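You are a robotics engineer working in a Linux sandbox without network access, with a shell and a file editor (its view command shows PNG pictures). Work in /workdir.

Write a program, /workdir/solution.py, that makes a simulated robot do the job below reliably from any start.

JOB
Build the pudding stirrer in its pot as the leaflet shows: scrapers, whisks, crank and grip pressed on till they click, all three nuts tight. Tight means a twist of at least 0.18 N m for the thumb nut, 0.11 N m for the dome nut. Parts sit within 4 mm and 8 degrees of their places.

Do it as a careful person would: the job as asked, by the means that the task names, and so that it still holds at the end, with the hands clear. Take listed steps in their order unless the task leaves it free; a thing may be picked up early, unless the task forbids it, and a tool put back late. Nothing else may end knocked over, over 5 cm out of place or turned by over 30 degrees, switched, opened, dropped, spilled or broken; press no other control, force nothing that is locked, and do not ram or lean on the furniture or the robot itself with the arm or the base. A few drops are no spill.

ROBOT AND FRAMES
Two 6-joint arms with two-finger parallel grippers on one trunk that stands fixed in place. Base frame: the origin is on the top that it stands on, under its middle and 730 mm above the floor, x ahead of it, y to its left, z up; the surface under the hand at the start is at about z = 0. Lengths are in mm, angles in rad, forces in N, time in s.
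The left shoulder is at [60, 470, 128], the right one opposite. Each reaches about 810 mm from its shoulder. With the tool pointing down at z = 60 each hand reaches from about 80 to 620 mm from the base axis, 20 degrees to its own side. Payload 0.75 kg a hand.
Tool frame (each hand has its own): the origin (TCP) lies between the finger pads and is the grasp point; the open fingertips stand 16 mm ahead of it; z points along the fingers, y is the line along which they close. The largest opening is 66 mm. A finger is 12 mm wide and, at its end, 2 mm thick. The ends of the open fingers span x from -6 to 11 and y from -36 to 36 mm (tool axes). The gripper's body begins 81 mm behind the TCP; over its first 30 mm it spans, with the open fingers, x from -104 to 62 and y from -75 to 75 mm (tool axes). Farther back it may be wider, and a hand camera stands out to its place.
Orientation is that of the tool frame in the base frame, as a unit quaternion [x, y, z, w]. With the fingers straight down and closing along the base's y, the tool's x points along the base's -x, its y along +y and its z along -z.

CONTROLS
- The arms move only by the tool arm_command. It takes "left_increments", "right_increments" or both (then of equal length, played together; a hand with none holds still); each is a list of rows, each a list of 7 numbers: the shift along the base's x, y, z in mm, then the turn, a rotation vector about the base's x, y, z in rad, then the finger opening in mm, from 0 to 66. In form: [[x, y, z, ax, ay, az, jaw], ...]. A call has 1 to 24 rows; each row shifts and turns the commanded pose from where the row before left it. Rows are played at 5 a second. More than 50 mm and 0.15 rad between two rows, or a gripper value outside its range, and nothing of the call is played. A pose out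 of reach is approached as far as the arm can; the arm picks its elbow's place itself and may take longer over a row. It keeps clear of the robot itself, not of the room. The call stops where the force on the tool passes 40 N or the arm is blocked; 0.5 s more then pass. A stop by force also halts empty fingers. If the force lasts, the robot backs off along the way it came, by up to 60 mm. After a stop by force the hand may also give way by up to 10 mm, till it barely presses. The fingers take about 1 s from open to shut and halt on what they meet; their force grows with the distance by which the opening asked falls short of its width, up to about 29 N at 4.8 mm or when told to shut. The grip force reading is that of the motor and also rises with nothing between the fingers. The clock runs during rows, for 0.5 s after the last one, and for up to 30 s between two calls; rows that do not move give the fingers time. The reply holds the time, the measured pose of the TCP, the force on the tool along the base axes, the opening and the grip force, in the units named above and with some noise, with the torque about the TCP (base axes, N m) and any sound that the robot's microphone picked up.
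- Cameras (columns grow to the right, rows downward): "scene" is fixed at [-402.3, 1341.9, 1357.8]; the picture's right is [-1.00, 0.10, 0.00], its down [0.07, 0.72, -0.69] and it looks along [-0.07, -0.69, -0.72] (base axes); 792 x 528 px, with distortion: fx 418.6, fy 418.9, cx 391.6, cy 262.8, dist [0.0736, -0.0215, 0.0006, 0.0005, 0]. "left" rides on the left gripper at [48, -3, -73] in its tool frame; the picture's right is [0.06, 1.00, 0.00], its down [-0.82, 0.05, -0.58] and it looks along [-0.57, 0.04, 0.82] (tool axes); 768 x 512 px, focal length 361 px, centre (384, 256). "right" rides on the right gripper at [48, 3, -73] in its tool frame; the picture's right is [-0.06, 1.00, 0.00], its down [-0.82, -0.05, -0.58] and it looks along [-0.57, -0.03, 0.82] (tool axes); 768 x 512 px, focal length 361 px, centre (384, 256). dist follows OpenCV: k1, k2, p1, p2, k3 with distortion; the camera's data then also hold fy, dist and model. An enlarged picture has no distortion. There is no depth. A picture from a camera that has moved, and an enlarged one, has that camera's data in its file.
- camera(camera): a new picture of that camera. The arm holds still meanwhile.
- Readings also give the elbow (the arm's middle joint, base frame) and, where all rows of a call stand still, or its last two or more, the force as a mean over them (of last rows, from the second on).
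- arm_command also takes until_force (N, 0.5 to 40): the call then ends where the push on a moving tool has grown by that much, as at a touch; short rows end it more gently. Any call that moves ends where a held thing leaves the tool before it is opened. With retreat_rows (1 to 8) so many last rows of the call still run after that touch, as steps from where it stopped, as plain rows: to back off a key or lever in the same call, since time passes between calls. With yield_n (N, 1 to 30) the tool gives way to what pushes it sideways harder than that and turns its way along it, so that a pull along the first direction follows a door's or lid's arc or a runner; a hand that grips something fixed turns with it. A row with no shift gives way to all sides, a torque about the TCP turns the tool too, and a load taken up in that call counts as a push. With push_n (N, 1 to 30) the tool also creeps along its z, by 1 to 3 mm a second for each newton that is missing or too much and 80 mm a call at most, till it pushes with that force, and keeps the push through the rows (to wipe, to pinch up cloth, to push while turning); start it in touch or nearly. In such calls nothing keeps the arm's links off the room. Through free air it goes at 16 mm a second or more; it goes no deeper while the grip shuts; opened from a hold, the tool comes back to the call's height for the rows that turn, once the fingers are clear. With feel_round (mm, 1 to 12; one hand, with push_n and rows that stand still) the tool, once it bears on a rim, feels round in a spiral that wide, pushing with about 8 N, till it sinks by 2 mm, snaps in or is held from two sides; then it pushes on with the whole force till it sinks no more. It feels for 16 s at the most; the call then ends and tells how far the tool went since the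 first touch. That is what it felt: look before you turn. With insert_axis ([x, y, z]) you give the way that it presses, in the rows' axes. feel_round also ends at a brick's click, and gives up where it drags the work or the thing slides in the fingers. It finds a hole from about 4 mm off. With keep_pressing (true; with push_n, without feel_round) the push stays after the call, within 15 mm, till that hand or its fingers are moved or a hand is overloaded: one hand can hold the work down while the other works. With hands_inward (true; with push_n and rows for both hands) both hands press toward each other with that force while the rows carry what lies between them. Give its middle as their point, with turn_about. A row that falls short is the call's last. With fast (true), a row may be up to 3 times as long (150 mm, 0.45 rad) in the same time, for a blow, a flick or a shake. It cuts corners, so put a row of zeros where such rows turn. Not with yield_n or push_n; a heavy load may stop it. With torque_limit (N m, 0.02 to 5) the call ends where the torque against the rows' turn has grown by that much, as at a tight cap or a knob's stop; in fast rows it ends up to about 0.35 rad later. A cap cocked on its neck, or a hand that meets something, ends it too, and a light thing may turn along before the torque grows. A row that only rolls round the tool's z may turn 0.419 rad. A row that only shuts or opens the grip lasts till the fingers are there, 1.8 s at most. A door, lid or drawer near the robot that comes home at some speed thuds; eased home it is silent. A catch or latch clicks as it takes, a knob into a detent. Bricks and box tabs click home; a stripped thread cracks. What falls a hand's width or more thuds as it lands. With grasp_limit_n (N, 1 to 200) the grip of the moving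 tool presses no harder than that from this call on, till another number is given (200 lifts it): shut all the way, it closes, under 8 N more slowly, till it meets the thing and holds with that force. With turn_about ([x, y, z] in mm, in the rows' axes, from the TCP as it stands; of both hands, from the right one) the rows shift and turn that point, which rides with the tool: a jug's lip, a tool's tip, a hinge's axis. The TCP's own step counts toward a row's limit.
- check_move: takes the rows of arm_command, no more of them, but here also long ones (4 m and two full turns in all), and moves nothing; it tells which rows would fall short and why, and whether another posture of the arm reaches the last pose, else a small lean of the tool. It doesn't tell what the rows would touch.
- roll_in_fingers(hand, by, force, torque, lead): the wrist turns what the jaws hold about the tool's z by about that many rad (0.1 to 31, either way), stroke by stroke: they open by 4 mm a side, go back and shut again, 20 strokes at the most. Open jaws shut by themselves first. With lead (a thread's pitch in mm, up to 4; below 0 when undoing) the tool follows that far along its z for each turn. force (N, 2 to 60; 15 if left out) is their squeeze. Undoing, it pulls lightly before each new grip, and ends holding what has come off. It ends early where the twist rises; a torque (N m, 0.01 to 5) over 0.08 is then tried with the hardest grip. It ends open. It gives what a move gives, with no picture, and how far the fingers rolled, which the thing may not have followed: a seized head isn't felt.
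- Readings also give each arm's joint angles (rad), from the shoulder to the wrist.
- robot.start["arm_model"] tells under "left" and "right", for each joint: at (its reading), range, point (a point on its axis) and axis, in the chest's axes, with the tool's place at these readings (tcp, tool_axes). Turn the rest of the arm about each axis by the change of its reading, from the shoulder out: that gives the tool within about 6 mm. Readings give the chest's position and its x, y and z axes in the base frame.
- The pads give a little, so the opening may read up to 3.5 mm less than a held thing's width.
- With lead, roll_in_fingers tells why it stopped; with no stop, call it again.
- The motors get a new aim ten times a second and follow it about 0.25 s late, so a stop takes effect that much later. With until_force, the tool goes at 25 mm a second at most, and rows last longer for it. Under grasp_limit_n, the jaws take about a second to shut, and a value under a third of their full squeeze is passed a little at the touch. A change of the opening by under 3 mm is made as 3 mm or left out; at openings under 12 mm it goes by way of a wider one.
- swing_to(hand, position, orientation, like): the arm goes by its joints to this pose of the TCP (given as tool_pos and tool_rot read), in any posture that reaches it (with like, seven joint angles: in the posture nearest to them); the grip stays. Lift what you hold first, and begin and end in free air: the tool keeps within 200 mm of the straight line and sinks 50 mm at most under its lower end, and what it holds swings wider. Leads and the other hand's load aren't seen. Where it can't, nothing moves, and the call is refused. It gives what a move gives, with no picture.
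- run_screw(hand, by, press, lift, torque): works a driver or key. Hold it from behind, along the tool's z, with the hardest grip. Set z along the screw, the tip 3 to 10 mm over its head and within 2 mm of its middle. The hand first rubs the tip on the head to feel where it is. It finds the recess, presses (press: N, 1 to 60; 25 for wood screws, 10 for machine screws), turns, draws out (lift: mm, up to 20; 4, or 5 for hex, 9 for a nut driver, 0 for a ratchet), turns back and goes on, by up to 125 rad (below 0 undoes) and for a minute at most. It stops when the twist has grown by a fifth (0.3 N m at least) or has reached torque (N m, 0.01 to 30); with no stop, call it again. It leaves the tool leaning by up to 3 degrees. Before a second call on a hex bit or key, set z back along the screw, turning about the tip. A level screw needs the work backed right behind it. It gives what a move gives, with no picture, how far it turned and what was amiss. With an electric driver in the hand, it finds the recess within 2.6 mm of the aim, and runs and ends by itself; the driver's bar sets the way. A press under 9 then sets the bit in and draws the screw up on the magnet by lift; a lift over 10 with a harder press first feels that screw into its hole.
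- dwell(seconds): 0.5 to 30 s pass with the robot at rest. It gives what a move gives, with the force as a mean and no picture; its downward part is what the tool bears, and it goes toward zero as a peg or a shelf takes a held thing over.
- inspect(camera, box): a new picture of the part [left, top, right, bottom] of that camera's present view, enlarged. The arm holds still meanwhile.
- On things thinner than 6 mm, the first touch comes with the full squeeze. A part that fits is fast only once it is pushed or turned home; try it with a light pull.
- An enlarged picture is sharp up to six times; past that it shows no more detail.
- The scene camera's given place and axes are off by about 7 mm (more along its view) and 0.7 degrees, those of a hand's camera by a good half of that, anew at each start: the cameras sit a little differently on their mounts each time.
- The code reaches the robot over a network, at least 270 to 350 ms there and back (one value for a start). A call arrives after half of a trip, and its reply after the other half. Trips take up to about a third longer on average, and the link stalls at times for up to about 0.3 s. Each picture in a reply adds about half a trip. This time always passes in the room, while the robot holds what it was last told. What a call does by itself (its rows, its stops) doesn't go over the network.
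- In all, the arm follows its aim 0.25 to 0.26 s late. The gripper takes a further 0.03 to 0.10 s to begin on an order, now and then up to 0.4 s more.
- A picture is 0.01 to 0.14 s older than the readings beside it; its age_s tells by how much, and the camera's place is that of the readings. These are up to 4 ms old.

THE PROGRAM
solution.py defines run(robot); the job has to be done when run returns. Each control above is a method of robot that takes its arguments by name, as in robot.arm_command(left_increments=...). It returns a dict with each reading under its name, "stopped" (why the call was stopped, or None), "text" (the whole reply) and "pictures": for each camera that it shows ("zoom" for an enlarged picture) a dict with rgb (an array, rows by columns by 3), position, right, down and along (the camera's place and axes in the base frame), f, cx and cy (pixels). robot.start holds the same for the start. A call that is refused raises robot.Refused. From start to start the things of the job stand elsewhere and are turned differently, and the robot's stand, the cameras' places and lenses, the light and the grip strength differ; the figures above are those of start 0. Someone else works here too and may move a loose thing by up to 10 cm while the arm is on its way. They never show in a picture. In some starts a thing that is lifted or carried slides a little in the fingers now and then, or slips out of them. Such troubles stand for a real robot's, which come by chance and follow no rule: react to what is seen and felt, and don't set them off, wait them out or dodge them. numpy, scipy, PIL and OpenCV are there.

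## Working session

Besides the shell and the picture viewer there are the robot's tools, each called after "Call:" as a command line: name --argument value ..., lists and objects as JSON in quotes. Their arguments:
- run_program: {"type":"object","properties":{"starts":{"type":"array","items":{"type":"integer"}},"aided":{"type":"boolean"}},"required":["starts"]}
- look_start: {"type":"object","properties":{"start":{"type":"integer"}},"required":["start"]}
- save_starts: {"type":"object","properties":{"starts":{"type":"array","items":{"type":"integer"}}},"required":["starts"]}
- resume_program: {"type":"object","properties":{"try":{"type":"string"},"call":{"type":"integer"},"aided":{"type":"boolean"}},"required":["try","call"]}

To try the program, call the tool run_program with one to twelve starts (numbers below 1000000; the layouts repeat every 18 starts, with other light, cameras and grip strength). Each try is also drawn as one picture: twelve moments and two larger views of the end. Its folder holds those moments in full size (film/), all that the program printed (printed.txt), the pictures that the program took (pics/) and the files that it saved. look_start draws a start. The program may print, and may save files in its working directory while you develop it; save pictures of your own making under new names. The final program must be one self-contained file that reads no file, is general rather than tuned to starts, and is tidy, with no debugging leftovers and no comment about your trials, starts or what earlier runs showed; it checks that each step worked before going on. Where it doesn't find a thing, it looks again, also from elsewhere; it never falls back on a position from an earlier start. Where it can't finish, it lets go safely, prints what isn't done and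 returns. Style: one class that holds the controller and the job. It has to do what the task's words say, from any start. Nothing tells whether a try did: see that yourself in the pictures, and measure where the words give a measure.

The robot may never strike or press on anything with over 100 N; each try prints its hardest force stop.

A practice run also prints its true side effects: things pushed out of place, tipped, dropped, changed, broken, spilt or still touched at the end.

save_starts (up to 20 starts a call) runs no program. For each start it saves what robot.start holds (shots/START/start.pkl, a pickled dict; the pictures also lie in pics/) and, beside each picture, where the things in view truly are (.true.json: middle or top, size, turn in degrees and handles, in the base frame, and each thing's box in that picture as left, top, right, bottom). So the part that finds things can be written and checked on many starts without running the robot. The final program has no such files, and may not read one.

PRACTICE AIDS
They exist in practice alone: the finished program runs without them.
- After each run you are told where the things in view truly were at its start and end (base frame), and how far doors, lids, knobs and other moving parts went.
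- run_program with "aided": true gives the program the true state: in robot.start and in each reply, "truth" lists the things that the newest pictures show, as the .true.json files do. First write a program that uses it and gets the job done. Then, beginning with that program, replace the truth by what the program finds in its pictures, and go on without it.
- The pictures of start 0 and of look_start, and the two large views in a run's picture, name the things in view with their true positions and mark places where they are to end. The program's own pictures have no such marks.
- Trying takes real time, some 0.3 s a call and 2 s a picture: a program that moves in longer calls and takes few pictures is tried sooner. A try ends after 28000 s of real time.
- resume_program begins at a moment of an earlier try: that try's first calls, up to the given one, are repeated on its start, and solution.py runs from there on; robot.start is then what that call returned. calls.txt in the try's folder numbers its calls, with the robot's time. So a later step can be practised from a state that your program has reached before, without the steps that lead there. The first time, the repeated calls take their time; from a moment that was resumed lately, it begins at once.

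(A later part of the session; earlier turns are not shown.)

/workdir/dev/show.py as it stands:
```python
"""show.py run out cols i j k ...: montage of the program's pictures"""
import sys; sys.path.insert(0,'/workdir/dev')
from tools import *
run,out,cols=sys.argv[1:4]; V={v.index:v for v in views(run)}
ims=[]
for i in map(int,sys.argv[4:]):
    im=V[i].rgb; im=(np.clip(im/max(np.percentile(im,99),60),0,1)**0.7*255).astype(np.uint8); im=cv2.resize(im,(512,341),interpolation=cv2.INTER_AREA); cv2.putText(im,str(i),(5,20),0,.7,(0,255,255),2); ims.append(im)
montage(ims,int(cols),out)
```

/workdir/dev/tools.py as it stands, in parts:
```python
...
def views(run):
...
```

```bash
cd /workdir && awk '/=== STEP 7/{f=1} f' runs/042_start7/out.txt | cut -c1-210 | head -120
```

```text
[449 970s] === STEP 7 bush
[455 982s]     fit group [149, 150, 151] 0.57 at [182.87  36.55   7.87] d [-0.39  1.61  0.18] r [ 0.2 -0.1  0.2] tilt 0.4 yaw -86.8
[462 996s]     fit bridge [152, 153, 154] 0.81 at [182.72  35.5   82.88] d [ 0.2  -0.23 -0.04] r [ 0.  -0.2  0. ] tilt 0.6 yaw 93.3
[471 1021s]     fit bush [155, 156, 157] 0.83 at [ 220.37 -324.21   13.48] d [-0.19 -0.23  0.7 ] r [-0.1 -1.2 -3.9] tilt 0.2 yaw 176.3
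[471 1021s]     fit bush [155, 156, 157] 0.84 at [ 220.38 -324.22   13.46] d [ 0.01 -0.   -0.  ] r [ -0.   -0.  -10.3] tilt 0.2 yaw -170.6
[471 1021s]   choose_grasp bush . -> (right,T[ 223.1 -320.5  41.2],52.00) lean 0 
[473 1030s]     fit bush [158] 0.86 at [ 220.45 -324.26   14.05] d [ 0.12 -0.    0.58] r [-0.2  0.3  0. ] tilt 0.5 yaw -170.6
[475 1034s]   settle right T[ 223.1 -320.5  41.2] [ 4.5  0.  11. ] -> 0.53  
[476 1036s]   take_hold right bush -> None w 30.1 span 32.0 
[478 1038s]     fit bush [159] 0.86 at [ 222.86 -325.15   40.71] d [-0.97 -0.52 -0.36] r [ 0.   0.3 -0. ] tilt 0.3 yaw -170.6
[478 1038s]   fetch bush . -> (right,T[0. 0. 1.]) lean 0 
[480 1044s]     fit bridge [160] 0.81 at [182.67  35.61  83.12] d [-0.04  0.13  0.25] r [-0.2  0.1 -0.1] tilt 0.7 yaw 93.1
[481 1044s]     fit bush [161] 0.84 at [185.95  35.05 136.67] d [ 0.04 -0.02  0.1 ] r [0.  0.4 0. ] tilt 1.6 yaw -131.3
[485 1053s]   settle right T[183.9 39.2 160. ] [ 2.69 -0.54 26.05] -> 0.31  
[486 1053s]     fit bush [162] 0.83 at [185.87  34.46 134.36] d [ 0.05 -0.05 -0.09] r [ 0.2  0.  -0. ] tilt 0.3 yaw -131.8
[486 1053s]     fit bush [162] 0.83 at [185.78  34.5  134.27] d [ 0. -0. -0.] r [ 0. -0. -0.] tilt 0.5 yaw -131.8
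[490 1060s]   lower right T[183.8 36.7 105.9] -> 13.33 [-1.77 -1.28 13.33] ['stopped in row 2 (right hand): the force on the tool changed by as much as '] 
[491 1080s]   feel_home right T[183.8 36.7 105.9] 8 -> -21.83 [ -1.27   1.21 -21.83] ['the right tool went since the first touch: [0.7, 0.1, 0.2]'] 
[493 1084s]   settle right T[182.3 37.9 125. ] -> 10.36  
[494 1085s]   lower right T[182.7 35.5 83.9] -> 12.11 [ 7.75 -4.19 12.11] ['stopped in row 3 (right hand): the force on the tool changed by as much as '] 
[495 1095s]   feel_home right T[182.7 35.5 83.9] 8 -> 0.07 [4.32 0.98 0.07] ['the right tool went since the first touch: [-2.7, 3.6, -10.5]', 'stopped in row 6 (right hand): it sank and bears again, or is held 
[505 1121s]     fit bush [163, 164, 165] 0.82 at [188.69  33.65  83.85] d [ 1.6  -2.98 -0.1 ] r [ 0.9 -0.2  0.9] tilt 0.5 yaw -131.3
[505 1121s]   sits_right bush T[182.7 35.5 83.9] 2.00 -> False [-2.59  5.68  0.03] 
[511 1133s]     fit bridge [166, 167, 168] 0.82 at [188.78  32.92  82.88] d [ 6.03 -2.57  0.  ] r [ 0.  -0.3 -0.4] tilt 0.3 yaw 92.9
[511 1133s]   sits_right bush T[188.8 32.9 83.9] 2.00 -> True [-0.47 -0.56 -0.02] 
[511 1133s] done 98s real, cpu 73
[511 1133s] CHECKPOINT s8 call 511
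[511 1133s] === STEP 8 thumb nut
[518 1147s]     fit group [169, 170, 171] 0.34 at [185.1   31.11   0.63] d [ 2.26 -4.05 -2.85] r [-1.5 -1.2 -0.6] tilt 2.0 yaw -87.4
[543 1208s]     fit group [179, 180, 181] 0.40 at [185.2   31.54   1.33] d [-3.51  0.18 -1.68] r [-1.5 -1.5 -0.1] tilt 1.7 yaw -87.3
[543 1208s]   search pot -> None  
[550 1224s]     fit thumb nut [182, 183, 184] 0.68 at [331.11 327.86  10.56] d [-1.18  0.34  0.73] r [  1.2   1.7 -18.8] tilt 1.0 yaw -16.9
[550 1224s]     fit thumb nut [182, 183, 184] 0.72 at [331.17 327.67  10.43] d [-0.05 -0.06 -0.04] r [-0.1  0.1  9. ] tilt 0.6 yaw 173.0
[550 1224s]   choose_grasp thumb nut . -> (left,T[331.4 327.6 29.9],46.59) lean 1 
[552 1231s]     fit thumb nut [185] 0.71 at [331.03 327.75  10.57] d [-0.08  0.07  0.13] r [0.1 0.5 0. ] tilt 1.1 yaw 173.0
[554 1234s]   settle left T[331.4 327.6 29.9] [ 4.5  0.  11. ] -> 0.27  
[555 1236s]   take_hold left thumb nut -> None w 25.8 span 26.6 
[557 1238s]     fit thumb nut [186] 0.72 at [332.25 326.16  36.3 ] d [ 0.33 -0.72 -0.21] r [-0.1  0.1  0.1] tilt 0.5 yaw 172.9
[557 1238s]   fetch thumb nut . -> (left,T[-103.5  0.  92. ]) lean 0 
[559 1243s]     fit group [187] 0.37 at [183.83  32.16   1.44] d [-1.1  -0.32  0.13] r [1.  0.3 0.2] tilt 0.7 yaw -87.1
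[566 1262s]     fit group [188, 189, 190] 0.38 at [187.23  34.05   0.73] d [ 0.81  2.52 -0.64] r [-0.  -1.4 -0.1] tilt 2.7 yaw -87.4
[566 1262s] TROUBLE the pot has been moved ['put_on', 'thread_on', 'slide_on', 'hover', 'arrive']
[567 1266s]   draw_back -> None  
[573 1281s]     fit group [191, 192, 193] 0.38 at [187.34  33.55   1.34] d [-0.11 -0.35  0.6 ] r [-0.2 -0.2 -0.1] tilt 3.0 yaw -87.5
[598 1339s]     fit group [202, 203, 204] 0.39 at [187.46  32.83   2.5 ] d [-2.63  0.56 -0.24] r [ 0.1 -2.7  0.1] tilt 2.7 yaw -86.9
[598 1339s]   search pot -> None  
[598 1339s]   fetch thumb nut . -> (left,T[-103.5  0.  92. ]) lean 0 
[600 1344s]     fit group [205] 0.39 at [184.75  34.21   3.49] d [-1.76  0.19  1.02] r [1.3 1.1 0.3] tilt 2.1 yaw -86.6
[601 1344s]     fit thumb nut [206] 0.73 at [177.53 140.6  123.03] d [-0.12 -0.09  0.05] r [ 0.5 -0.5 -0.4] tilt 2.9 yaw 160.7
[606 1354s]   settle left T[175.7 137.3 126.7] [-0.57 -0.86 17.77] -> 0.47  
[607 1354s]     fit thumb nut [207] 0.74 at [176.31 136.71 108.56] d [ 0.01 -0.   -0.02] r [0.  0.6 0.4] tilt 2.0 yaw 160.3
[607 1354s]     fit thumb nut [207] 0.73 at [176.39 136.69 108.54] d [-0.01  0.    0.01] r [-0.  0. -0.] tilt 2.5 yaw 160.6
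[609 1357s]   lower left T[177.5 136.3 94. ] -> 11.08 [-1.15  1.5  11.08] ['stopped in row 2 (left hand): the force on the tool changed by as much as w'] 
[610 1370s]   feel_home left T[177.5 136.3 94. ] 8 -> 4.33 [-3.54  4.04  4.33] ['the left tool went since the first touch: [-1.4, 1.7, -6.9]', 'stopped in row 6 (left hand): it sank and bears again, or is held 
[620 1390s]     fit thumb nut [208, 209, 210] 0.20 at [172.83 139.73  98.98] d [-1.37  1.34  0.39] r [-15.1  -4.8 -20.3] tilt 16.7 yaw 140.8
[636 1421s]     fit thumb nut [216, 217, 218] 0.10 at [85.91 69.85 15.64] d [ 0.76 -1.14  3.57] r [-10.2  -0.7   1.3] tilt 86.7 yaw -91.5
[636 1421s]     fit thumb nut [216, 217, 218] 0.11 at [101.12  60.52  13.03] d [-0.   -0.38 -1.05] r [-3.5  1.2  3. ] tilt 78.2 yaw -129.1
[644 1441s]     fit thumb nut [219, 220, 221] 0.23 at [210.64   5.72  11.97] d [-0.76  0.39 -1.09] r [ 0.4  2.2 -8.7] tilt 90.5 yaw 136.6
[644 1441s]     fit thumb nut [219, 220, 221] 0.46 at [208.39  28.15   9.09] d [ 0.1   0.16 -0.31] r [ 15.  -20.6  11. ] tilt 63.9 yaw 57.3
[650 1449s]     fit thumb nut [222, 223, 224] 0.39 at [204.13  35.13   0.63] d [-7.44  5.2  -9.7 ] r [ 16.4 -11.2 -25.9] tilt 74.9 yaw 26.7
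[650 1449s]     fit thumb nut [222, 223, 224] 0.62 at [209.04  41.2   12.26] d [-3.07  0.17 -5.16] r [-2.1  4.   1.6] tilt 90.0 yaw 3.3
[650 1449s]   search thumb nut -> None  
[650 1449s]   sits_right thumb nut T[177.5 136.3 94. ] 10.00 -> False [-57.61  80.43 -83.26] 
[656 1463s]     fit group [225, 226, 227] 0.35 at [187.78  34.56   2.64] d [0.11 2.22 0.13] r [-0.5 -0.2 -0.1] tilt 3.0 yaw -87.0
[679 1514s]     fit group [235, 236, 237] 0.39 at [186.43  32.56   0.14] d [-2.31  0.78 -2.18] r [-0.8 -1.6  0.2] tilt 1.5 yaw -87.1
[679 1514s]   search pot -> None  
[679 1514s]   sits_right thumb nut T[179.1 137.1 90.7] 10.00 -> False [-58.32  79.95 -80.28] 
[679 1514s] TROUBLE the thumb nut does not sit right ['put_on']
[680 1519s]   draw_back -> None  
[687 1538s]     fit group [238, 239, 240] 0.37 at [186.53  32.75   2.16] d [-0.38  1.29  1.99] r [-1.2 -0.6 -0.5] tilt 2.7 yaw -87.6
[711 1588s]     fit group [249, 250, 251] 0.38 at [185.68  33.16   1.04] d [-3.05  1.14 -1.54] r [-0.8 -1.7  0.4] tilt 1.2 yaw -87.1
[720 1614s]     fit group [252, 253, 254] 0.13 at [ 104.58 -109.97    2.06] d [ 0.28  3.01 -0.26] r [-0.4 -0.1 -0.8] tilt 3.2 yaw -5.4
[729 1637s]     fit group [255, 256, 257] 0.11 at [200.64  87.5   -4.61] d [ 0.46  0.34 -1.39] r [ 0.3 -0.3  0.3] tilt 3.8 yaw -71.0
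[753 1692s]     fit group [266, 267, 268] 0.40 at [187.32  32.29   3.49] d [-0.96  0.26  0.52] r [-0.2 -0.4  0.4] tilt 0.6 yaw -86.9
[753 1692s]   search pot -> None  
[759 1702s]     fit thumb nut [269, 270, 271] 0.58 at [209.99  41.25  11.53] d [ 0.57  0.03 -0.48] r [ -1.5 -17.8  -2.8] tilt 87.9 yaw 0.7
[759 1702s]     fit thumb nut [269, 270, 271] 0.60 at [210.91  27.5   13.36] d [0.91 0.09 1.51] r [ 0.9 -8.3  0.7] tilt 91.4 yaw -179.3
[759 1702s]   choose_grasp thumb nut . -> (left,T[220.4 39.4 25.9],36.60) lean 37 
[762 1717s]     fit thumb nut [272] 0.47 at [211.31  27.16  13.15] d [ 0.33 -0.34 -0.3 ] r [-0.7  0.   0.5] tilt 92.2 yaw -178.6
[763 1719s] TROUBLE stopped in row 4 (left hand): the force on the tool passed its limit at 56 N (the readings are from after the stop); the commanded pose is now the measured one ['put_on', 'fetch', 'pick', 'c
[764 1724s]   draw_back -> None  
[770 1739s]     fit group [273, 274, 275] 0.40 at [186.99  32.98   3.5 ] d [-2.31  2.2  -0.07] r [-1.7 -2.2 -0.6] tilt 3.3 yaw -87.6
[776 1749s]     fit thumb nut [276, 277, 278] 0.46 at [209.09  27.15  13.1 ] d [-1.54 -0.37 -0.59] r [ -2.9 -14.2  -1.6] tilt 94.1 yaw 179.9
[776 1749s]     fit thumb nut [276, 277, 278] 0.49 at [206.83  26.69   8.97] d [-1.74 -0.26 -3.02] r [-1.   2.7  0.4] tilt 96.8 yaw -176.4
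[776 1749s]   choose_grasp thumb nut . -> (left,T[208.7 27.9 22.7],46.60) lean 9 
[777 1758s] TROUBLE stopped in row 18 (left hand): the force on the tool passed its limit at 60 N (the readings are from after the stop); the commanded pose is now the measured one ['put_on', 'fetch', 'pick', '
[778 1762s]   draw_back -> None  
[784 1776s]     fit group [279, 280, 281] 0.40 at [187.34  32.56   3.35] d [ 0.2  -0.15 -0.17] r [-0.3 -0.2 -0.2] tilt 3.6 yaw -87.8
[784 1776s]     fit thumb nut [] 0.00 at [206.83  26.69   8.97] d [0. 0. 0.] r [0. 0. 0.] tilt 96.8 yaw -176.4
[805 1826s]     fit thumb nut [289, 290, 291] 0.41 at [295.5  -81.21  11.39] d [-1.63  0.2  -2.15] r [  9.6 -14.2  -9.6] tilt 75.8 yaw 92.1
[805 1826s]     fit thumb nut [289, 290, 291] 0.38 at [306.52 -90.77  23.25] d [ 0.08  0.19 -0.14] r [0.1 0.  0.2] tilt 104.3 yaw -91.1
[811 1841s]     fit thumb nut [292, 293, 294] 0.15 at [171.14  -4.51   2.39] d [  2.2    5.83 -17.54] r [15.2 10.4  3.5] tilt 93.9 yaw 4.8
[811 1841s]     fit thumb nut [292, 293, 294] 0.26 at [167.52  -2.79   6.41] d [ 0.53  0.7  -1.95] r [-1.6  0.1 -0.3] tilt 84.3 yaw 91.2
[818 1860s]     fit thumb nut [295, 296, 297] 0.24 at [181.98  58.54  27.82] d [-2.21  7.85  0.45] r [ 2.5 -6.7 17.5] tilt 91.4 yaw 111.5
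[818 1860s]     fit thumb nut [295, 296, 297] 0.50 at [193.19  53.25  26.82] d [-0.14 -1.06  0.53] r [-1.1  0.  -0. ] tilt 96.3 yaw -86.9
[818 1860s]   search thumb nut -> None  
[818 1860s]   choose_grasp thumb nut . -> (right,T[191.7 52.7 36.6],36.60) lean 6 
[820 1875s] TROUBLE stopped in row 23 (right hand): the force on the tool passed its limit at 56 N (the readings are from after the stop); the commanded pose is now the measured one ['put_on', 'fetch', 'pick', 
[821 1879s]   draw_back -> None  
[821 1879s] Traceback (most recent call last):
  File "solution.py", line 2249, in run_steps
    checkpoint(b,f's{k}'); t=time.time(); b.note('=== STEP',k,name); step(); b.step=k+1; b.note('done %.0fs real, cpu %.0f'%(time.time()-t,time.process_time()))
                                                                     ~~~~^^
  File "solution.py", line 2093, in <lambda>
    self.fit("thumb nut", pot, studs, self.thread_on, loose=10.0))
    ~~~~~~~~^^^^^^^^^^^^^^^^^^^^^^^^^^^^^^^^^^^^^^^^^^^^^^^^^^^^^
  File "solution.py", line 2070, in fit
    self.insist(self.put_on, part, SimpleNamespace(base=base, seats=seats, method=method, guide=guide or base, loose=loose))
    ~~~~~~~~~~~^^^^^^^^^^^^^^^^^^^^^^^^^^^^^^^^^^^^^^^^^^^^^^^^^^^^^^^^^^^^^^^^^^^^^^^^^^^^^^^^^^^^^^^^^^^^^^^^^^^^^^^^^^^^^
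  File "solution.py", line 2062, in insist
    raise Trouble("it went wrong too often")
<run_path>.Trouble: it went wrong too often

[821 1879s]   draw_back -> None  
[822 1879s] TRUTH [('pot', 188, 34, 52, -87, 0), ('paddle', 189, 35, 66, -88, 0), ('bridge', 189, 34, 86, 93, 0), ('bush', 189, 35, 92, -159, 0), ('scraper', 187, 95, 38, 93, 0), ('whisk', 235, 37, 41, -81, 0),
```

```bash
cd /workdir && awk '/=== STEP 1 /{f=1} f' runs/042_start12/out.txt | cut -c1-190 | grep -v "wind\|roll" | head -105
```

```text
[117 289s] === STEP 1 paddle
[124 304s]     fit pot [49, 50, 51] 0.64 at [224.51 -15.51   0.35] d [ 0.06  0.28 -0.03] r [0.1 0.1 0. ] tilt 0.6 yaw -94.7
[132 326s]     fit paddle [52, 53, 54] 0.62 at [431.36 286.17   9.58] d [ 0.23  0.26 -1.68] r [-0.   0.1 -0.1] tilt 0.6 yaw 134.7
[132 326s]     fit paddle [52, 53, 54] 0.62 at [431.36 286.17   9.59] d [ 0.   -0.   -0.01] r [ 0. -0.  0.] tilt 0.6 yaw 134.7
[132 326s]   choose_grasp paddle . -> (left,T[426.5 284.3 105.5],29.78) lean 1 
[134 330s]     fit paddle [55] 0.60 at [431.22 286.27   9.71] d [-0.23  0.04  0.12] r [ 0.1 -0.1 -0. ] tilt 0.7 yaw -45.3
[136 334s]   settle left T[426.5 284.3 105.5] [ 4.5  0.  11. ] -> 0.83  
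[137 336s]   take_hold left paddle -> None w 8.8 span 9.8 
[139 338s]     fit paddle [56] 0.69 at [431.21 286.28  33.1 ] d [ 0.27  0.23 -0.11] r [ 0.1  0.1 -0. ] tilt 0.7 yaw -45.3
[139 338s]   fetch paddle . -> (left,T[0. 0. 4.5]) lean 0 
[140 341s] TROUBLE the paddle has slipped out of the fingers ['put_on', 'stand_in_pot', 'hover', 'arrive', 'travel', 'play', 'order']
[144 353s]   draw_back -> None  
[150 368s]     fit pot [57, 58, 59] 0.69 at [224.58 -15.9    0.43] d [-0.07 -0.28  0.08] r [-0.1 -0.2 -0. ] tilt 0.7 yaw -94.7
[158 388s]     fit paddle [60, 61, 62] 0.09 at [399.72 141.16 119.74] d [ 1.61  0.92 -2.98] r [-3.6 -0.2  3.5] tilt 9.8 yaw -61.3
[171 417s]     fit paddle [66, 67, 68] 0.60 at [423.35 223.62   9.6 ] d [-0.23  0.65 -0.91] r [-0.   0.3 -0.1] tilt 0.5 yaw -54.7
[171 417s]     fit paddle [66, 67, 68] 0.60 at [423.35 223.63   9.59] d [ 0.    0.   -0.01] r [ 0. -0. -0.] tilt 0.5 yaw -54.7
[171 417s]   search paddle -> None  
[171 417s]   choose_grasp paddle . -> (left,T[421.8 219.5 105.6],29.79) lean 1 
[174 425s]     fit paddle [69] 0.58 at [423.44 223.61   9.64] d [-0.03 -0.23  0.05] r [ 0.2 -0.1 -0. ] tilt 0.6 yaw -54.8
[176 429s]   settle left T[421.8 219.5 105.6] [ 4.5  0.  11. ] -> 0.44  
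[177 431s]   take_hold left paddle -> None w 8.8 span 9.8 
[179 433s]     fit paddle [70] 0.57 at [421.32 224.06  29.89] d [-0.04  0.12  0.11] r [ 0.4  0.1 -0.1] tilt 0.4 yaw -54.7
[179 433s]   fetch paddle . -> (left,T[0. 0. 4.5]) lean 0 
[181 437s]     fit pot [71] 0.79 at [225.11 -15.93  -0.3 ] d [ 0.61 -0.15 -0.73] r [0.1 0.1 0. ] tilt 0.6 yaw -94.7
[182 437s]     fit paddle [72] 0.58 at [226.14 -18.88 108.84] d [ 0.02  0.02 -0.17] r [-0.1  0.1  0.1] tilt 1.2 yaw -95.2
[191 456s]   settle left T[219.1 -18.1 183.3] [ 4.46 -0.09 95.37] -> 1.33  
[192 456s]     fit paddle [73] 0.59 at [223.19 -17.04  88.39] d [ 0.02  0.03 -0.22] r [-0.1 -0.1  0. ] tilt 1.2 yaw -94.9
[192 456s]     fit paddle [73] 0.58 at [223.17 -16.96  88.17] d [-0.    0.01 -0.  ] r [-0. -0.  0.] tilt 1.1 yaw -94.9
[197 465s]   lower left T[224.5 -15.9 22.9] 0.00 -> 4.84 [-0.38  0.57  4.84] [] 
[198 465s]     fit paddle [74] 0.59 at [223.33 -15.18  27.74] d [ 0.21  0.03 -0.69] r [-0.1 -0.4 -0.1] tilt 1.5 yaw -94.4
[198 465s]     fit paddle [74] 0.55 at [223.4  -15.04  27.07] d [-0.02  0.01 -0.01] r [-0. -0. -0.] tilt 1.5 yaw -94.5
[201 472s]   settle left T[220.1 -18.2 104.3] [ 4.46 -0.09 95.37] -> 0.48  
[202 473s]   lower left T[224.5 -15.9  4.9] -> -1.08 [-0.2   0.19 -1.08] [] 
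[212 500s]     fit paddle [75, 76, 77] 0.47 at [223.53 -14.55   4.06] d [-0.74  1.87  0.2 ] r [-0.7  0.1 -0.1] tilt 0.8 yaw -94.5
[212 500s]     fit paddle [75, 76, 77] 0.47 at [223.53 -14.56   4.05] d [ 0.02 -0.02 -0.02] r [0. 0. 0.] tilt 0.8 yaw -94.5
[212 500s]   sits_right paddle T[224.5 -15.9  4.9] 3.00 -> True [-1.25 -1.11 -0.87] 
[212 500s]   sits_right paddle T[224.5 -15.9  4.9] 3.00 -> True [-1.25 -1.11 -0.87] 
[212 500s] done 83s real, cpu 50
[212 500s] CHECKPOINT s2 call 212
[212 500s] === STEP 2 scraper
[215 508s] TROUBLE stopped in row 20 (right hand): the arm was blocked; the commanded pose is now the measured one ['put_on', 'locate', 'measure', 'look_at', 'travel', 'play', 'order']
[216 514s]   draw_back -> None  
[223 532s]     fit paddle [79, 80, 81] 0.54 at [223.47 -14.51   4.03] d [ 0.04 -0.35 -0.02] r [0.4 0.1 0.2] tilt 0.5 yaw -94.4
[231 555s]     fit scraper [82, 83, 84] 0.69 at [462.02 114.08   7.71] d [ 0.46 -0.26  0.34] r [ 7.3  1.7 -0.1] tilt 89.4 yaw 102.6
[231 555s]     fit scraper [82, 83, 84] 0.70 at [462.02 114.07   7.71] d [-0.    0.    0.01] r [-0.1 -0.  -0. ] tilt 89.4 yaw 102.6
[231 555s]   choose_grasp scraper . -> (left,T[479. 117.9 20.7],54.00) lean 1 
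[233 563s]     fit scraper [85] 0.70 at [461.51 114.35   8.57] d [-0.52  0.3   0.5 ] r [-0.   0.8  0. ] tilt 90.2 yaw 102.6
[238 573s]   settle left T[479. 117.9 20.7] [ 4.5  0.  11. ] -> 0.78  
[239 574s]   take_hold left scraper -> None w 29.3 span 34.0 
[241 576s]     fit scraper [86] 0.77 at [462.08 113.65  29.49] d [0.09 0.3  0.09] r [ 0.   0.5 -0.5] tilt 90.2 yaw 103.0
[241 576s]   plan_hand_over left . -> (T[360.  0. 190.],T[ 6.6 0. 49.9],31)  
[244 584s]     fit scraper [87] 0.81 at [368.51   4.09 175.  ] d [ 0.25 -0.05  0.79] r [0.2 2.1 0. ] tilt 49.3 yaw 7.2
[247 588s]     fit scraper [88, 89] 0.78 at [368.22   3.78 175.37] d [-0.52  0.08  0.11] r [-0.  -0.5 -0.2] tilt 48.8 yaw 7.4
[251 596s]   settle right T[366.8 -32.2 210.6] [ 4.5  0.  11. ] -> 0.84  
[252 598s]   take_hold right scraper -> None w 12.1 span 13.3 
[256 602s]     fit scraper [90, 91] 0.77 at [368.51   3.93 174.37] d [-0.1  -0.42 -0.01] r [-0.1 -0.5  0.1] tilt 48.8 yaw 6.9
[257 607s]   fetch scraper . -> (right,T[60. 0. 5.]) lean 12 
[259 612s]     fit paddle [92] 0.65 at [223.56 -15.01   4.14] d [ 0.2  -0.14  0.12] r [-0.3  0.1  0. ] tilt 0.6 yaw -94.3
[260 612s]     fit scraper [93] 0.84 at [214.7  -73.86  93.48] d [ 0.55 -0.3  -1.41] r [ 0.1 -0.   0.1] tilt 1.1 yaw 86.4
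[263 619s]   settle right T[218. -68.2 83.1] [-4.32 -0.74 48.13] -> 0.17  
[264 619s]     fit scraper [94] 0.87 at [216.71 -73.41  35.02] d [-0.19 -0.03  0.13] r [ 0.1 -0.1 -0. ] tilt 0.5 yaw 85.7
[264 619s]     fit scraper [94] 0.85 at [216.66 -73.56  35.17] d [-0.03 -0.    0.01] r [ 0. -0. -0.] tilt 0.6 yaw 85.6
[267 626s]   lower right T[218.9 -74.3  9.1] -> 3.16 [-1.12 -2.48  3.16] ['stopped in row 2 (right hand): the force on the tool changed by as much as '] 
[274 635s]   push right True [([-1.0, -2.0, 2.0], [0.1, 0.0, 0.1]), ([2.0, 3.0, 4.0], [0.1, -0.0, 0.0]), ([-1.0, -5.0, 8.0], [0.1, 0.2, -0.3]), ([-1.0, 0.0, 9.0], [0.1, 0.1, -0.3]), ([-2.0, 
[274 635s]   clip_on right . T[218.9 -74.3  9.1] -> None True [-1.11 -2.6   2.25] [] 
[276 638s] done 60s real, cpu 53
[276 638s] CHECKPOINT s3 call 276
[276 638s] === STEP 3 scraper
[283 654s]     fit group [95, 96, 97] 0.52 at [221.86 -15.76   4.21] d [-1.78 -1.19  0.18] r [-0.  -0.2 -1.2] tilt 0.7 yaw -95.6
[291 679s]     fit scraper [98, 99, 100] 0.71 at [127.53 145.73   4.71] d [0.11 0.72 0.95] r [ 0.2  1.8 -0.1] tilt 89.4 yaw 117.0
[291 679s]     fit scraper [98, 99, 100] 0.71 at [127.53 145.73   4.71] d [ 0.2  -0.05  0.05] r [-1.  -0.5 -0. ] tilt 89.4 yaw 117.0
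[291 679s]   choose_grasp scraper . -> (left,T[134.8 149.8 19.1],54.00) lean 1 
[293 684s]     fit scraper [101] 0.87 at [127.29 145.14   4.7 ] d [-0.23 -0.61  0.04] r [-0.2 -0.2 -0.1] tilt 89.3 yaw 116.9
[296 690s]   settle left T[134.8 149.8 19.1] [ 4.5  0.  11. ] -> 0.70  
[297 692s]   take_hold left scraper -> None w 29.3 span 34.0 
[299 694s]     fit scraper [102] 0.83 at [127.55 144.07  46.18] d [ 0.42  0.11 -0.11] r [ 0.3  0.7 -0.1] tilt 88.7 yaw 116.5
[299 694s]   plan_hand_over left . -> (T[360.  0. 190.],T[-6.6 0. 49.9],31)  
[300 697s] TROUBLE the scraper has slipped out of the fingers ['put_on', 'fetch', 'hand_over', 'travel', 'play', 'order']
[303 706s]   draw_back -> None  
[310 725s]     fit group [103, 104, 105] 0.51 at [221.83 -15.67   4.12] d [ 0.02  0.1  -0.08] r [-0.   0.1  0. ] tilt 0.6 yaw -95.6
[318 748s]     fit scraper [106, 107, 108] 0.09 at [124.44 116.37  79.76] d [-1.69 -0.59 -1.8 ] r [13.1  4.2 10. ] tilt 93.0 yaw 147.5
[338 804s]     fit scraper [113, 114, 115] 0.33 at [131.91  76.74  -1.1 ] d [-2.21 -2.1  -2.13] r [ 9.6 -7.7 -0.1] tilt 10.8 yaw 64.8
[338 804s]     fit scraper [113, 114, 115] 0.34 at [131.89  76.77  -1.07] d [-0.1  -0.07 -0.03] r [-0.3  0.3 -0. ] tilt 10.8 yaw 64.9
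[344 819s]     fit scraper [116, 117, 118] 0.25 at [188.73 202.42   6.21] d [ 2.67 -4.9  -4.01] r [ 1.3 -3.8  1.9] tilt 90.3 yaw 179.9
[344 819s]     fit scraper [116, 117, 118] 0.24 at [188.52 202.87   6.54] d [-0.02 -1.59  0.15] r [ 0.5  0.7 -0.1] tilt 90.0 yaw 179.7
[351 837s]     fit scraper [119, 120, 121] 0.36 at [245.38  -8.56   8.57] d [ -1.39  -0.42 -13.35] r [-24.4   2.   -1.1] tilt 117.3 yaw 175.6
[351 837s]     fit scraper [119, 120, 121] 0.46 at [229.95   3.14   3.87] d [-1.07 -1.28 -2.89] r [1.3 7.4 0.1] tilt 96.7 yaw 84.4
[359 857s]     fit scraper [122, 123, 124] 0.20 at [230.83   4.38   4.73] d [1.01 1.56 1.84] r [-1.9 -1.9  0.9] tilt 94.6 yaw 85.2
[359 857s]     fit scraper [122, 123, 124] 0.21 at [231.14   4.3    4.15] d [-0.33 -0.04 -0.37] r [-0.1 -0.2  0.1] tilt 89.2 yaw 84.7
[384 925s]     fit scraper [132, 133, 134] 0.31 at [133.4   76.11  -1.2 ] d [-0.84 -0.9  -2.67] r [ 3.3 -7.7  2. ] tilt 11.5 yaw 65.3
[384 925s]     fit scraper [132, 133, 134] 0.30 at [132.37  76.5   -1.22] d [-0.7   0.07 -0.59] r [0.  2.  0.1] tilt 11.0 yaw 64.6
[393 951s]     fit scraper [135, 136, 137] 0.18 at [ 303.54 -156.79    0.75] d [-1.83 -3.82 -9.53] r [-2.4 -9.1 -7.6] tilt 9.1 yaw 171.5
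[393 951s]     fit scraper [135, 136, 137] 0.26 at [ 284.41 -135.42   10.06] d [-0.27  0.04  1.62] r [ 5.1 -0.2  0. ] tilt 89.1 yaw 89.2
[400 969s]     fit scraper [138, 139, 140] 0.28 at [189.38 287.71  10.94] d [-0.52 -0.3  -0.12] r [0.6 7.6 0.6] tilt 90.6 yaw 179.6
[400 969s]     fit scraper [138, 139, 140] 0.23 at [189.46 301.32  12.22] d [-0.02  0.74  1.59] r [ 0.1  7.9 -0.1] tilt 90.5 yaw 179.7
[443 1074s]     fit scraper [157, 158, 159] 0.28 at [131.67  76.75  -1.59] d [-1.95 -1.78 -4.15] r [ 5.3 -6.3  2.1] tilt 11.0 yaw 63.9
[443 1074s]     fit scraper [157, 158, 159] 0.29 at [131.56  76.41  -1.92] d [-1.31 -0.27 -1.82] r [-1.4  4.  -0.9] tilt 10.2 yaw 64.1
[451 1095s]     fit scraper [160, 161, 162] 0.20 at [ 318.74 -322.64   17.71] d [-0.56 -0.27 -2.81] r [-0.7  6.4  1. ] tilt 89.2 yaw 179.6
[451 1095s]     fit scraper [160, 161, 162] 0.19 at [ 319.1  -263.33   18.4 ] d [ 0.18 -0.1   0.12] r [-0.3 -1.1 -0.8] tilt 92.0 yaw -0.3
[458 1113s]     fit scraper [163, 164, 165] 0.29 at [ 389.47 -230.67   14.62] d [ 0.66 -0.87 -2.88] r [18.8  6.2  1.2] tilt 79.5 yaw 96.2
[458 1113s]     fit scraper [163, 164, 165] 0.29 at [ 429.91 -225.39   13.69] d [-0.01  0.02 -0.06] r [-0.2 -0.  -0.1] tilt 83.0 yaw -83.0
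[503 1213s]     fit scraper [183, 184, 185] 0.33 at [134.34  76.85   0.16] d [-0.37 -1.22 -1.25] r [ 4.6 -6.7  1.8] tilt 13.2 yaw 65.5
[503 1213s]     fit scraper [183, 184, 185] 0.33 at [131.5   76.37  -1.33] d [-1.25 -0.16 -1.16] r [-0.6  3.4 -0.1] tilt 10.2 yaw 64.7
[511 1234s]     fit scraper [186, 187, 188] 0.33 at [ 223.86 -411.33   12.66] d [ 0.07 -3.71 -2.59] r [ -3.8 -26.9  -3.9] tilt 87.0 yaw 178.1
[511 1234s]     fit scraper [186, 187, 188] 0.30 at [ 223.26 -411.02   13.74] d [-0.59 -0.38  0.23] r [ -0.5 -14.4  -0.2] tilt 89.3 yaw 178.9
```

```bash
cd /workdir && python3 dev/show.py runs/042_start12 pics/m1.png 3 113 114 115 132 133 134 && tail -22 runs/042_start12/out.txt | cut -c1-220 | head -12; python3 - <<'E'
import sys; sys.path.insert(0,'/workdir/dev')
from tools import *
V=views('runs/042_start12')
for v in V:
    if v.index in (113,114): print([t for t in v.truth if 'scraper' in t['name']])
E
```

```text
[986 2451s]   choose_grasp scraper . -> (left,T[197.8  9.6 18.3],44.00) lean 9 
[989 2463s]     fit scraper [388] 0.33 at [217.26   6.29   4.14] d [-0.19 -1.51  0.53] r [ 0.2 -0.2  1.3] tilt 87.4 yaw -96.0
[996 2479s]     fit scraper [389, 390, 391] 0.38 at [212.79   6.34   2.52] d [-3.41 -1.47  5.87] r [ 1.3 14.6  1.1] tilt 72.5 yaw -96.2
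[996 2479s]     fit scraper [389, 390, 391] 0.46 at [216.24   5.86   4.1 ] d [-0.02  0.01  0.08] r [ 0.   0.1 -0. ] tilt 83.8 yaw -96.0
[996 2479s] TROUBLE the scraper has been moved ['put_on', 'fetch', 'pick', 'arrive']
[997 2484s]   draw_back -> None  
[997 2484s] Traceback (most recent call last):
  File "solution.py", line 2249, in run_steps
    checkpoint(b,f's{k}'); t=time.time(); b.note('=== STEP',k,name); step(); b.step=k+1; b.note('done %.0fs real, cpu %.0f'%(time.time()-t,time.process_time()))
                                                                     ~~~~^^
  File "solution.py", line 2085, in <lambda>
    yield "scraper", lambda: self.fit("scraper", paddle, tangs, self.clip_on, loose=14.0)
[{'name': 'pot scraper', 'centre': [215.0, -74.0, 38.0], 'size': [30.0, 13.0, 55.0], 'yaw': 86.0, 'tilt': 0, 'foot_top_z': [10.0, 65.0]}, {'name': 'pot scraper', 'centre': [122.0, 66.0, 15.0], 'size': [30.0, 13.0, 55.0], 'yaw': 74.0, 'tilt': 90, 'foot_top_z': [0.0, 30.0]}]
[{'name': 'pot scraper', 'centre': [215.0, -74.0, 38.0], 'size': [30.0, 13.0, 55.0], 'yaw': 86.0, 'tilt': 0, 'foot_top_z': [10.0, 65.0]}, {'name': 'pot scraper', 'centre': [122.0, 66.0, 15.0], 'size': [30.0, 13.0, 55.0], 'yaw': 74.0, 'tilt': 90, 'foot_top_z': [0.0, 30.0]}]
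```

View /workdir/pics/m1.png

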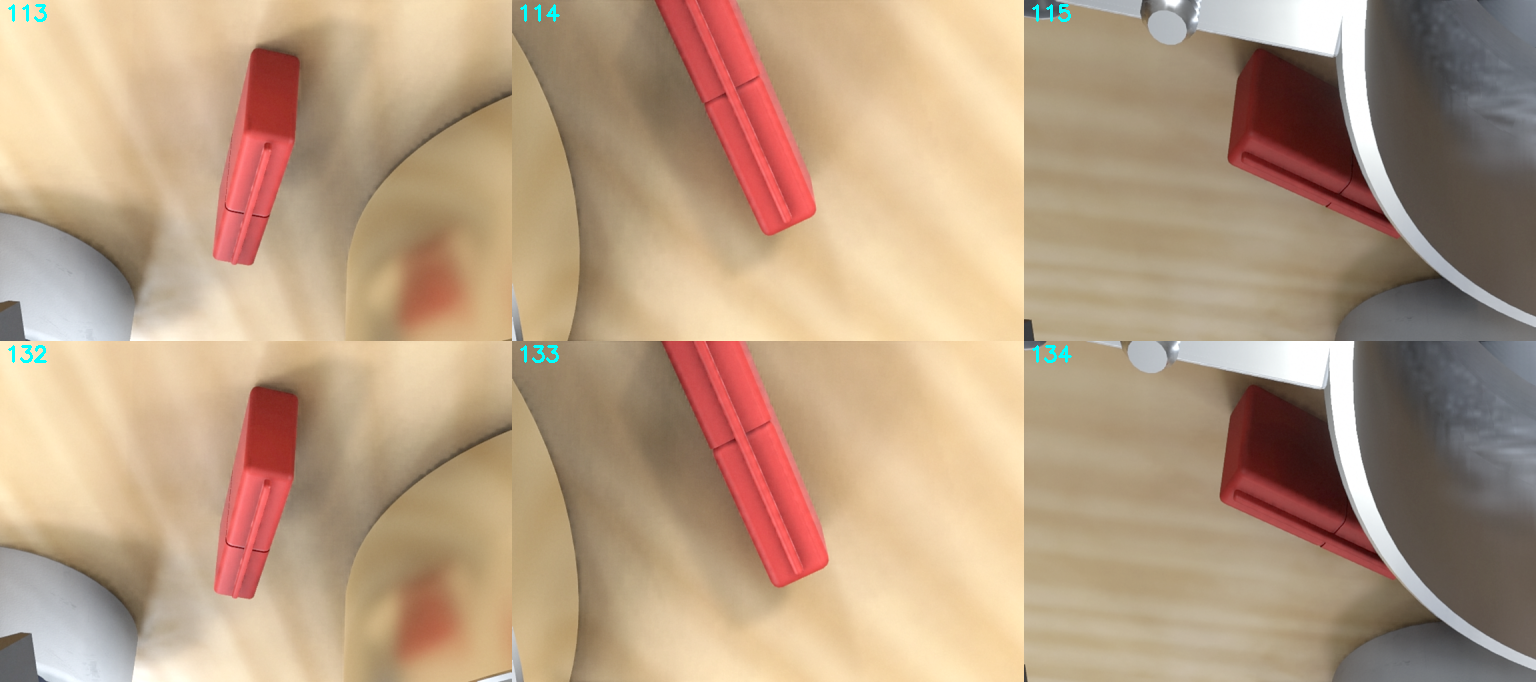

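```bash
cd /workdir && awk '/=== STEP 0 /{f=1} f' runs/042_start14/out.txt | cut -c1-190 | head -28; echo; awk '/=== STEP 13 /{f=1} f' runs/042_start15/out.txt | cut -c1-170 | grep -v "wind\|roll\|fit dome\|settle" | head -30
```

```text
[165 415s] === STEP 0 pot
[165 415s]   plan_pot pot -> [175.  20.   0.]  
[173 437s]     fit pot [76, 77, 78] 0.59 at [363.47 115.75   0.78] d [-0.97 -0.29  0.77] r [-0.1  0.4  0.3] tilt 0.5 yaw -89.8
[181 459s]     fit grip [79, 80, 81] 0.64 at [131.67 -79.36  14.51] d [-0.13  0.01  0.18] r [ 1.7 -2.2  0.2] tilt 86.6 yaw 39.1
[181 459s]     fit grip [79, 80, 81] 0.64 at [131.67 -79.36  14.51] d [ 0.01  0.   -0.01] r [ 1.6 -2.1  0.2] tilt 86.7 yaw 42.8
[181 459s]   choose_grasp grip None -> (right,T[139.4 -89.6 26.3],41.98) lean 3 
[184 468s]     fit grip [82] 0.73 at [131.5  -79.52  14.88] d [-0.14 -0.14  0.16] r [0.4 0.3 0.1] tilt 87.2 yaw 41.9
[187 474s]   settle right T[139.4 -89.6 26.3] [ 4.5  0.  11. ] -> 0.76  
[188 475s]   take_hold right grip -> None w 20.2 span 22.0 
[190 477s]     fit grip [83] 0.68 at [132.17 -79.02  38.  ] d [ 0.31 -0.13  0.03] r [-0.   0.3 -0.3] tilt 86.8 yaw 42.9
[195 493s]   lower right T[ 191.9 -224.9  13.5] 6.00 -> 0.94 [ 0.37 -0.74  0.94] ['stopped in row 2 (right hand): the force on the tool changed by as much as '] 
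[197 496s]   set_down right right . -> None  
[201 508s]     fit pot [84] 0.64 at [363.11 115.66   0.62] d [-0.28 -0.41 -0.15] r [0.4 0.1 0.3] tilt 0.6 yaw -89.5
[204 514s]   settle left T[292.5 72.3 77.7] [ 4.5  0.  11. ] -> 0.76  
[216 542s]     fit pot [85, 86, 87] 0.63 at [152.77  12.63   3.85] d [-4.46 -2.14  3.06] r [-0.1  0.7 -1.8] tilt 1.1 yaw -91.6
[216 542s] TROUBLE no hand can draw the pot ['draw_pot']
[217 547s]   draw_back -> None  
[224 564s]     fit pot [88, 89, 90] 0.63 at [152.85  12.54   4.44] d [-0.1  -0.03  0.59] r [-0.1 -0.2 -0.2] tilt 1.0 yaw -91.8
[224 564s] TROUBLE no hand can draw the pot ['draw_pot']
[225 568s]   draw_back -> None  
[232 585s]     fit pot [91, 92, 93] 0.61 at [152.85  12.54   4.06] d [ 0.    0.05 -0.38] r [-0.1  0.  -0. ] tilt 1.0 yaw -91.8
[232 585s] TROUBLE no hand can draw the pot ['draw_pot']
[233 589s]   draw_back -> None  
[240 607s]     fit pot [94, 95, 96] 0.62 at [152.79  12.4    4.23] d [-0.1  -0.15  0.17] r [ 0. -0. -0.] tilt 0.9 yaw -91.8
[240 607s] TROUBLE no hand can draw the pot ['draw_pot']
[241 611s]   draw_back -> None  
[248 628s]     fit pot [97, 98, 99] 0.62 at [152.91  12.66   4.38] d [0.11 0.18 0.15] r [ 0.1 -0.   0. ] tilt 0.9 yaw -91.8
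[248 628s] TROUBLE no hand can draw the pot ['draw_pot']

[973 2176s] === STEP 13 dome nut
[979 2190s]     fit crank [274, 275, 276] 0.81 at [183.22  12.85 102.88] d [-0.14 -1.15 -0.81] r [-0.   0.1 -0. ] tilt 0.2 yaw -93.0
[985 2202s]   choose_grasp dome nut . -> (right,T[479. -11.1 17.1],45.60) lean 25 
[992 2219s]   take_hold right dome nut -> None w 24.3 span 25.6 
[994 2221s]   fetch dome nut . -> (right,T[ 0.  0. 13.3]) lean 23 
[996 2225s]     fit crank [282] 0.80 at [183.5   13.12 102.88] d [0.33 0.38 0.17] r [-0.4  0.1  0. ] tilt 0.4 yaw -93.0
[1004 2238s]   lower right T[183.2 12.8 116.2] -> 12.90 [-1.06 -1.77 12.9 ] ['stopped in row 3 (right hand): the force on the tool changed by as much as '] 
[1005 2256s]   feel_home right T[183.2 12.8 116.2] 8 -> 7.11 [0.05 3.46 7.11] ['the right tool went since the first touch: [0.4, 3.4, -3.7]'] 
[1016 2286s]   sits_right dome nut T[183.2 12.8 116.2] 12.00 -> True [ 1.61 -0.03  7.96] 
[1016 2286s]   sits_right dome nut T[183.2 12.8 116.2] 12.00 -> True [ 1.61 -0.03  7.96] 
[1025 2312s]     fit group [288, 289, 290] 0.63 at [183.52  13.35 102.49] d [ 1.11  0.43 -0.45] r [0.1 0.1 1.6] tilt 0.3 yaw -91.4
[1039 2356s]     fit group [294] 0.79 at [184.62  11.94 102.79] d [ 1.22 -1.4   0.31] r [ 0.   0.4 -0. ] tilt 0.6 yaw -91.4
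[1142 2589s]   pull_tight left dome nut 0.11 -> True  
[1148 2602s] done 380s real, cpu 98
[1148 2602s] CHECKPOINT s14 call 1148
[1148 2602s] === STEP 14 grip
[1156 2624s]     fit group [304, 305, 306] 0.34 at [185.86  14.35 101.97] d [-2.34  1.49 -0.56] r [  0.1   0.5 -10.1] tilt 0.8 yaw -101.5
[1182 2689s]     fit group [314, 315, 316] 0.17 at [ 183.34 -130.75    3.31] d [3.67 2.62 2.37] r [ 0.4  1.1 -1.1] tilt 7.9 yaw 92.3
[1188 2702s]     fit group [317, 318, 319] 0.16 at [ 288.87 -146.33   12.72] d [ 0.46 -0.33  0.43] r [-0.3 -0.3  0.4] tilt 13.3 yaw 93.9
[1213 2762s]     fit group [328, 329, 330] 0.15 at [ 179.2  -173.8     1.38] d [ 2.1 -1.6  2.4] r [ 0.   0.2 -0.7] tilt 14.0 yaw 87.9
[1220 2778s]     fit group [331, 332, 333] 0.18 at [281.28 -61.6    8.15] d [ 0.72 -2.26  0.6 ] r [0.2 0.3 3. ] tilt 5.7 yaw -82.2
[1226 2789s]     fit group [334, 335, 336] 0.18 at [245.5  -53.47   3.73] d [-5.28 -2.1   1.41] r [-0.9 -0.2 -1.2] tilt 13.0 yaw 175.6
[1267 2883s]     fit group [353, 354, 355] 0.17 at [ 357.52 -355.58    3.05] d [ 1.67 -2.84  2.39] r [ 0.9 -0.  -1.5] tilt 7.3 yaw 5.5
[1274 2899s]     fit group [356, 357, 358] 0.16 at [196.22 448.55   1.64] d [-0.91 -0.9  -0.42] r [ 0.2 -0.3 -9. ] tilt 15.4 yaw 82.1
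[1311 2976s]     fit group [374, 375, 376] 0.10 at [658.82 -95.26   8.42] d [-0.66  3.5  -1.55] r [ 0.3 -0.3  7.3] tilt 14.7 yaw 177.5
[1319 3000s]     fit group [377, 378, 379] 0.19 at [537.83 431.22   3.2 ] d [ 0.56 -2.25  0.36] r [ 0.1 -0.  -1.6] tilt 19.1 yaw 89.5
[1325 3016s]     fit group [380, 381, 382] 0.15 at [198.94 456.35  -3.61] d [ 0.94 -0.4  -0.68] r [ 0.1 -0.2 -7.8] tilt 10.8 yaw 78.7
[1325 3016s] TROUBLE the crank is nowhere to be seen ['put_on', 'locate', 'search']
[1326 3020s]   draw_back -> None  
[1333 3038s]     fit group [383, 384, 385] 0.37 at [185.73  13.92 102.44] d [-3.08  1.31  0.12] r [ -0.3   0.6 -11.4] tilt 0.8 yaw -102.8
```

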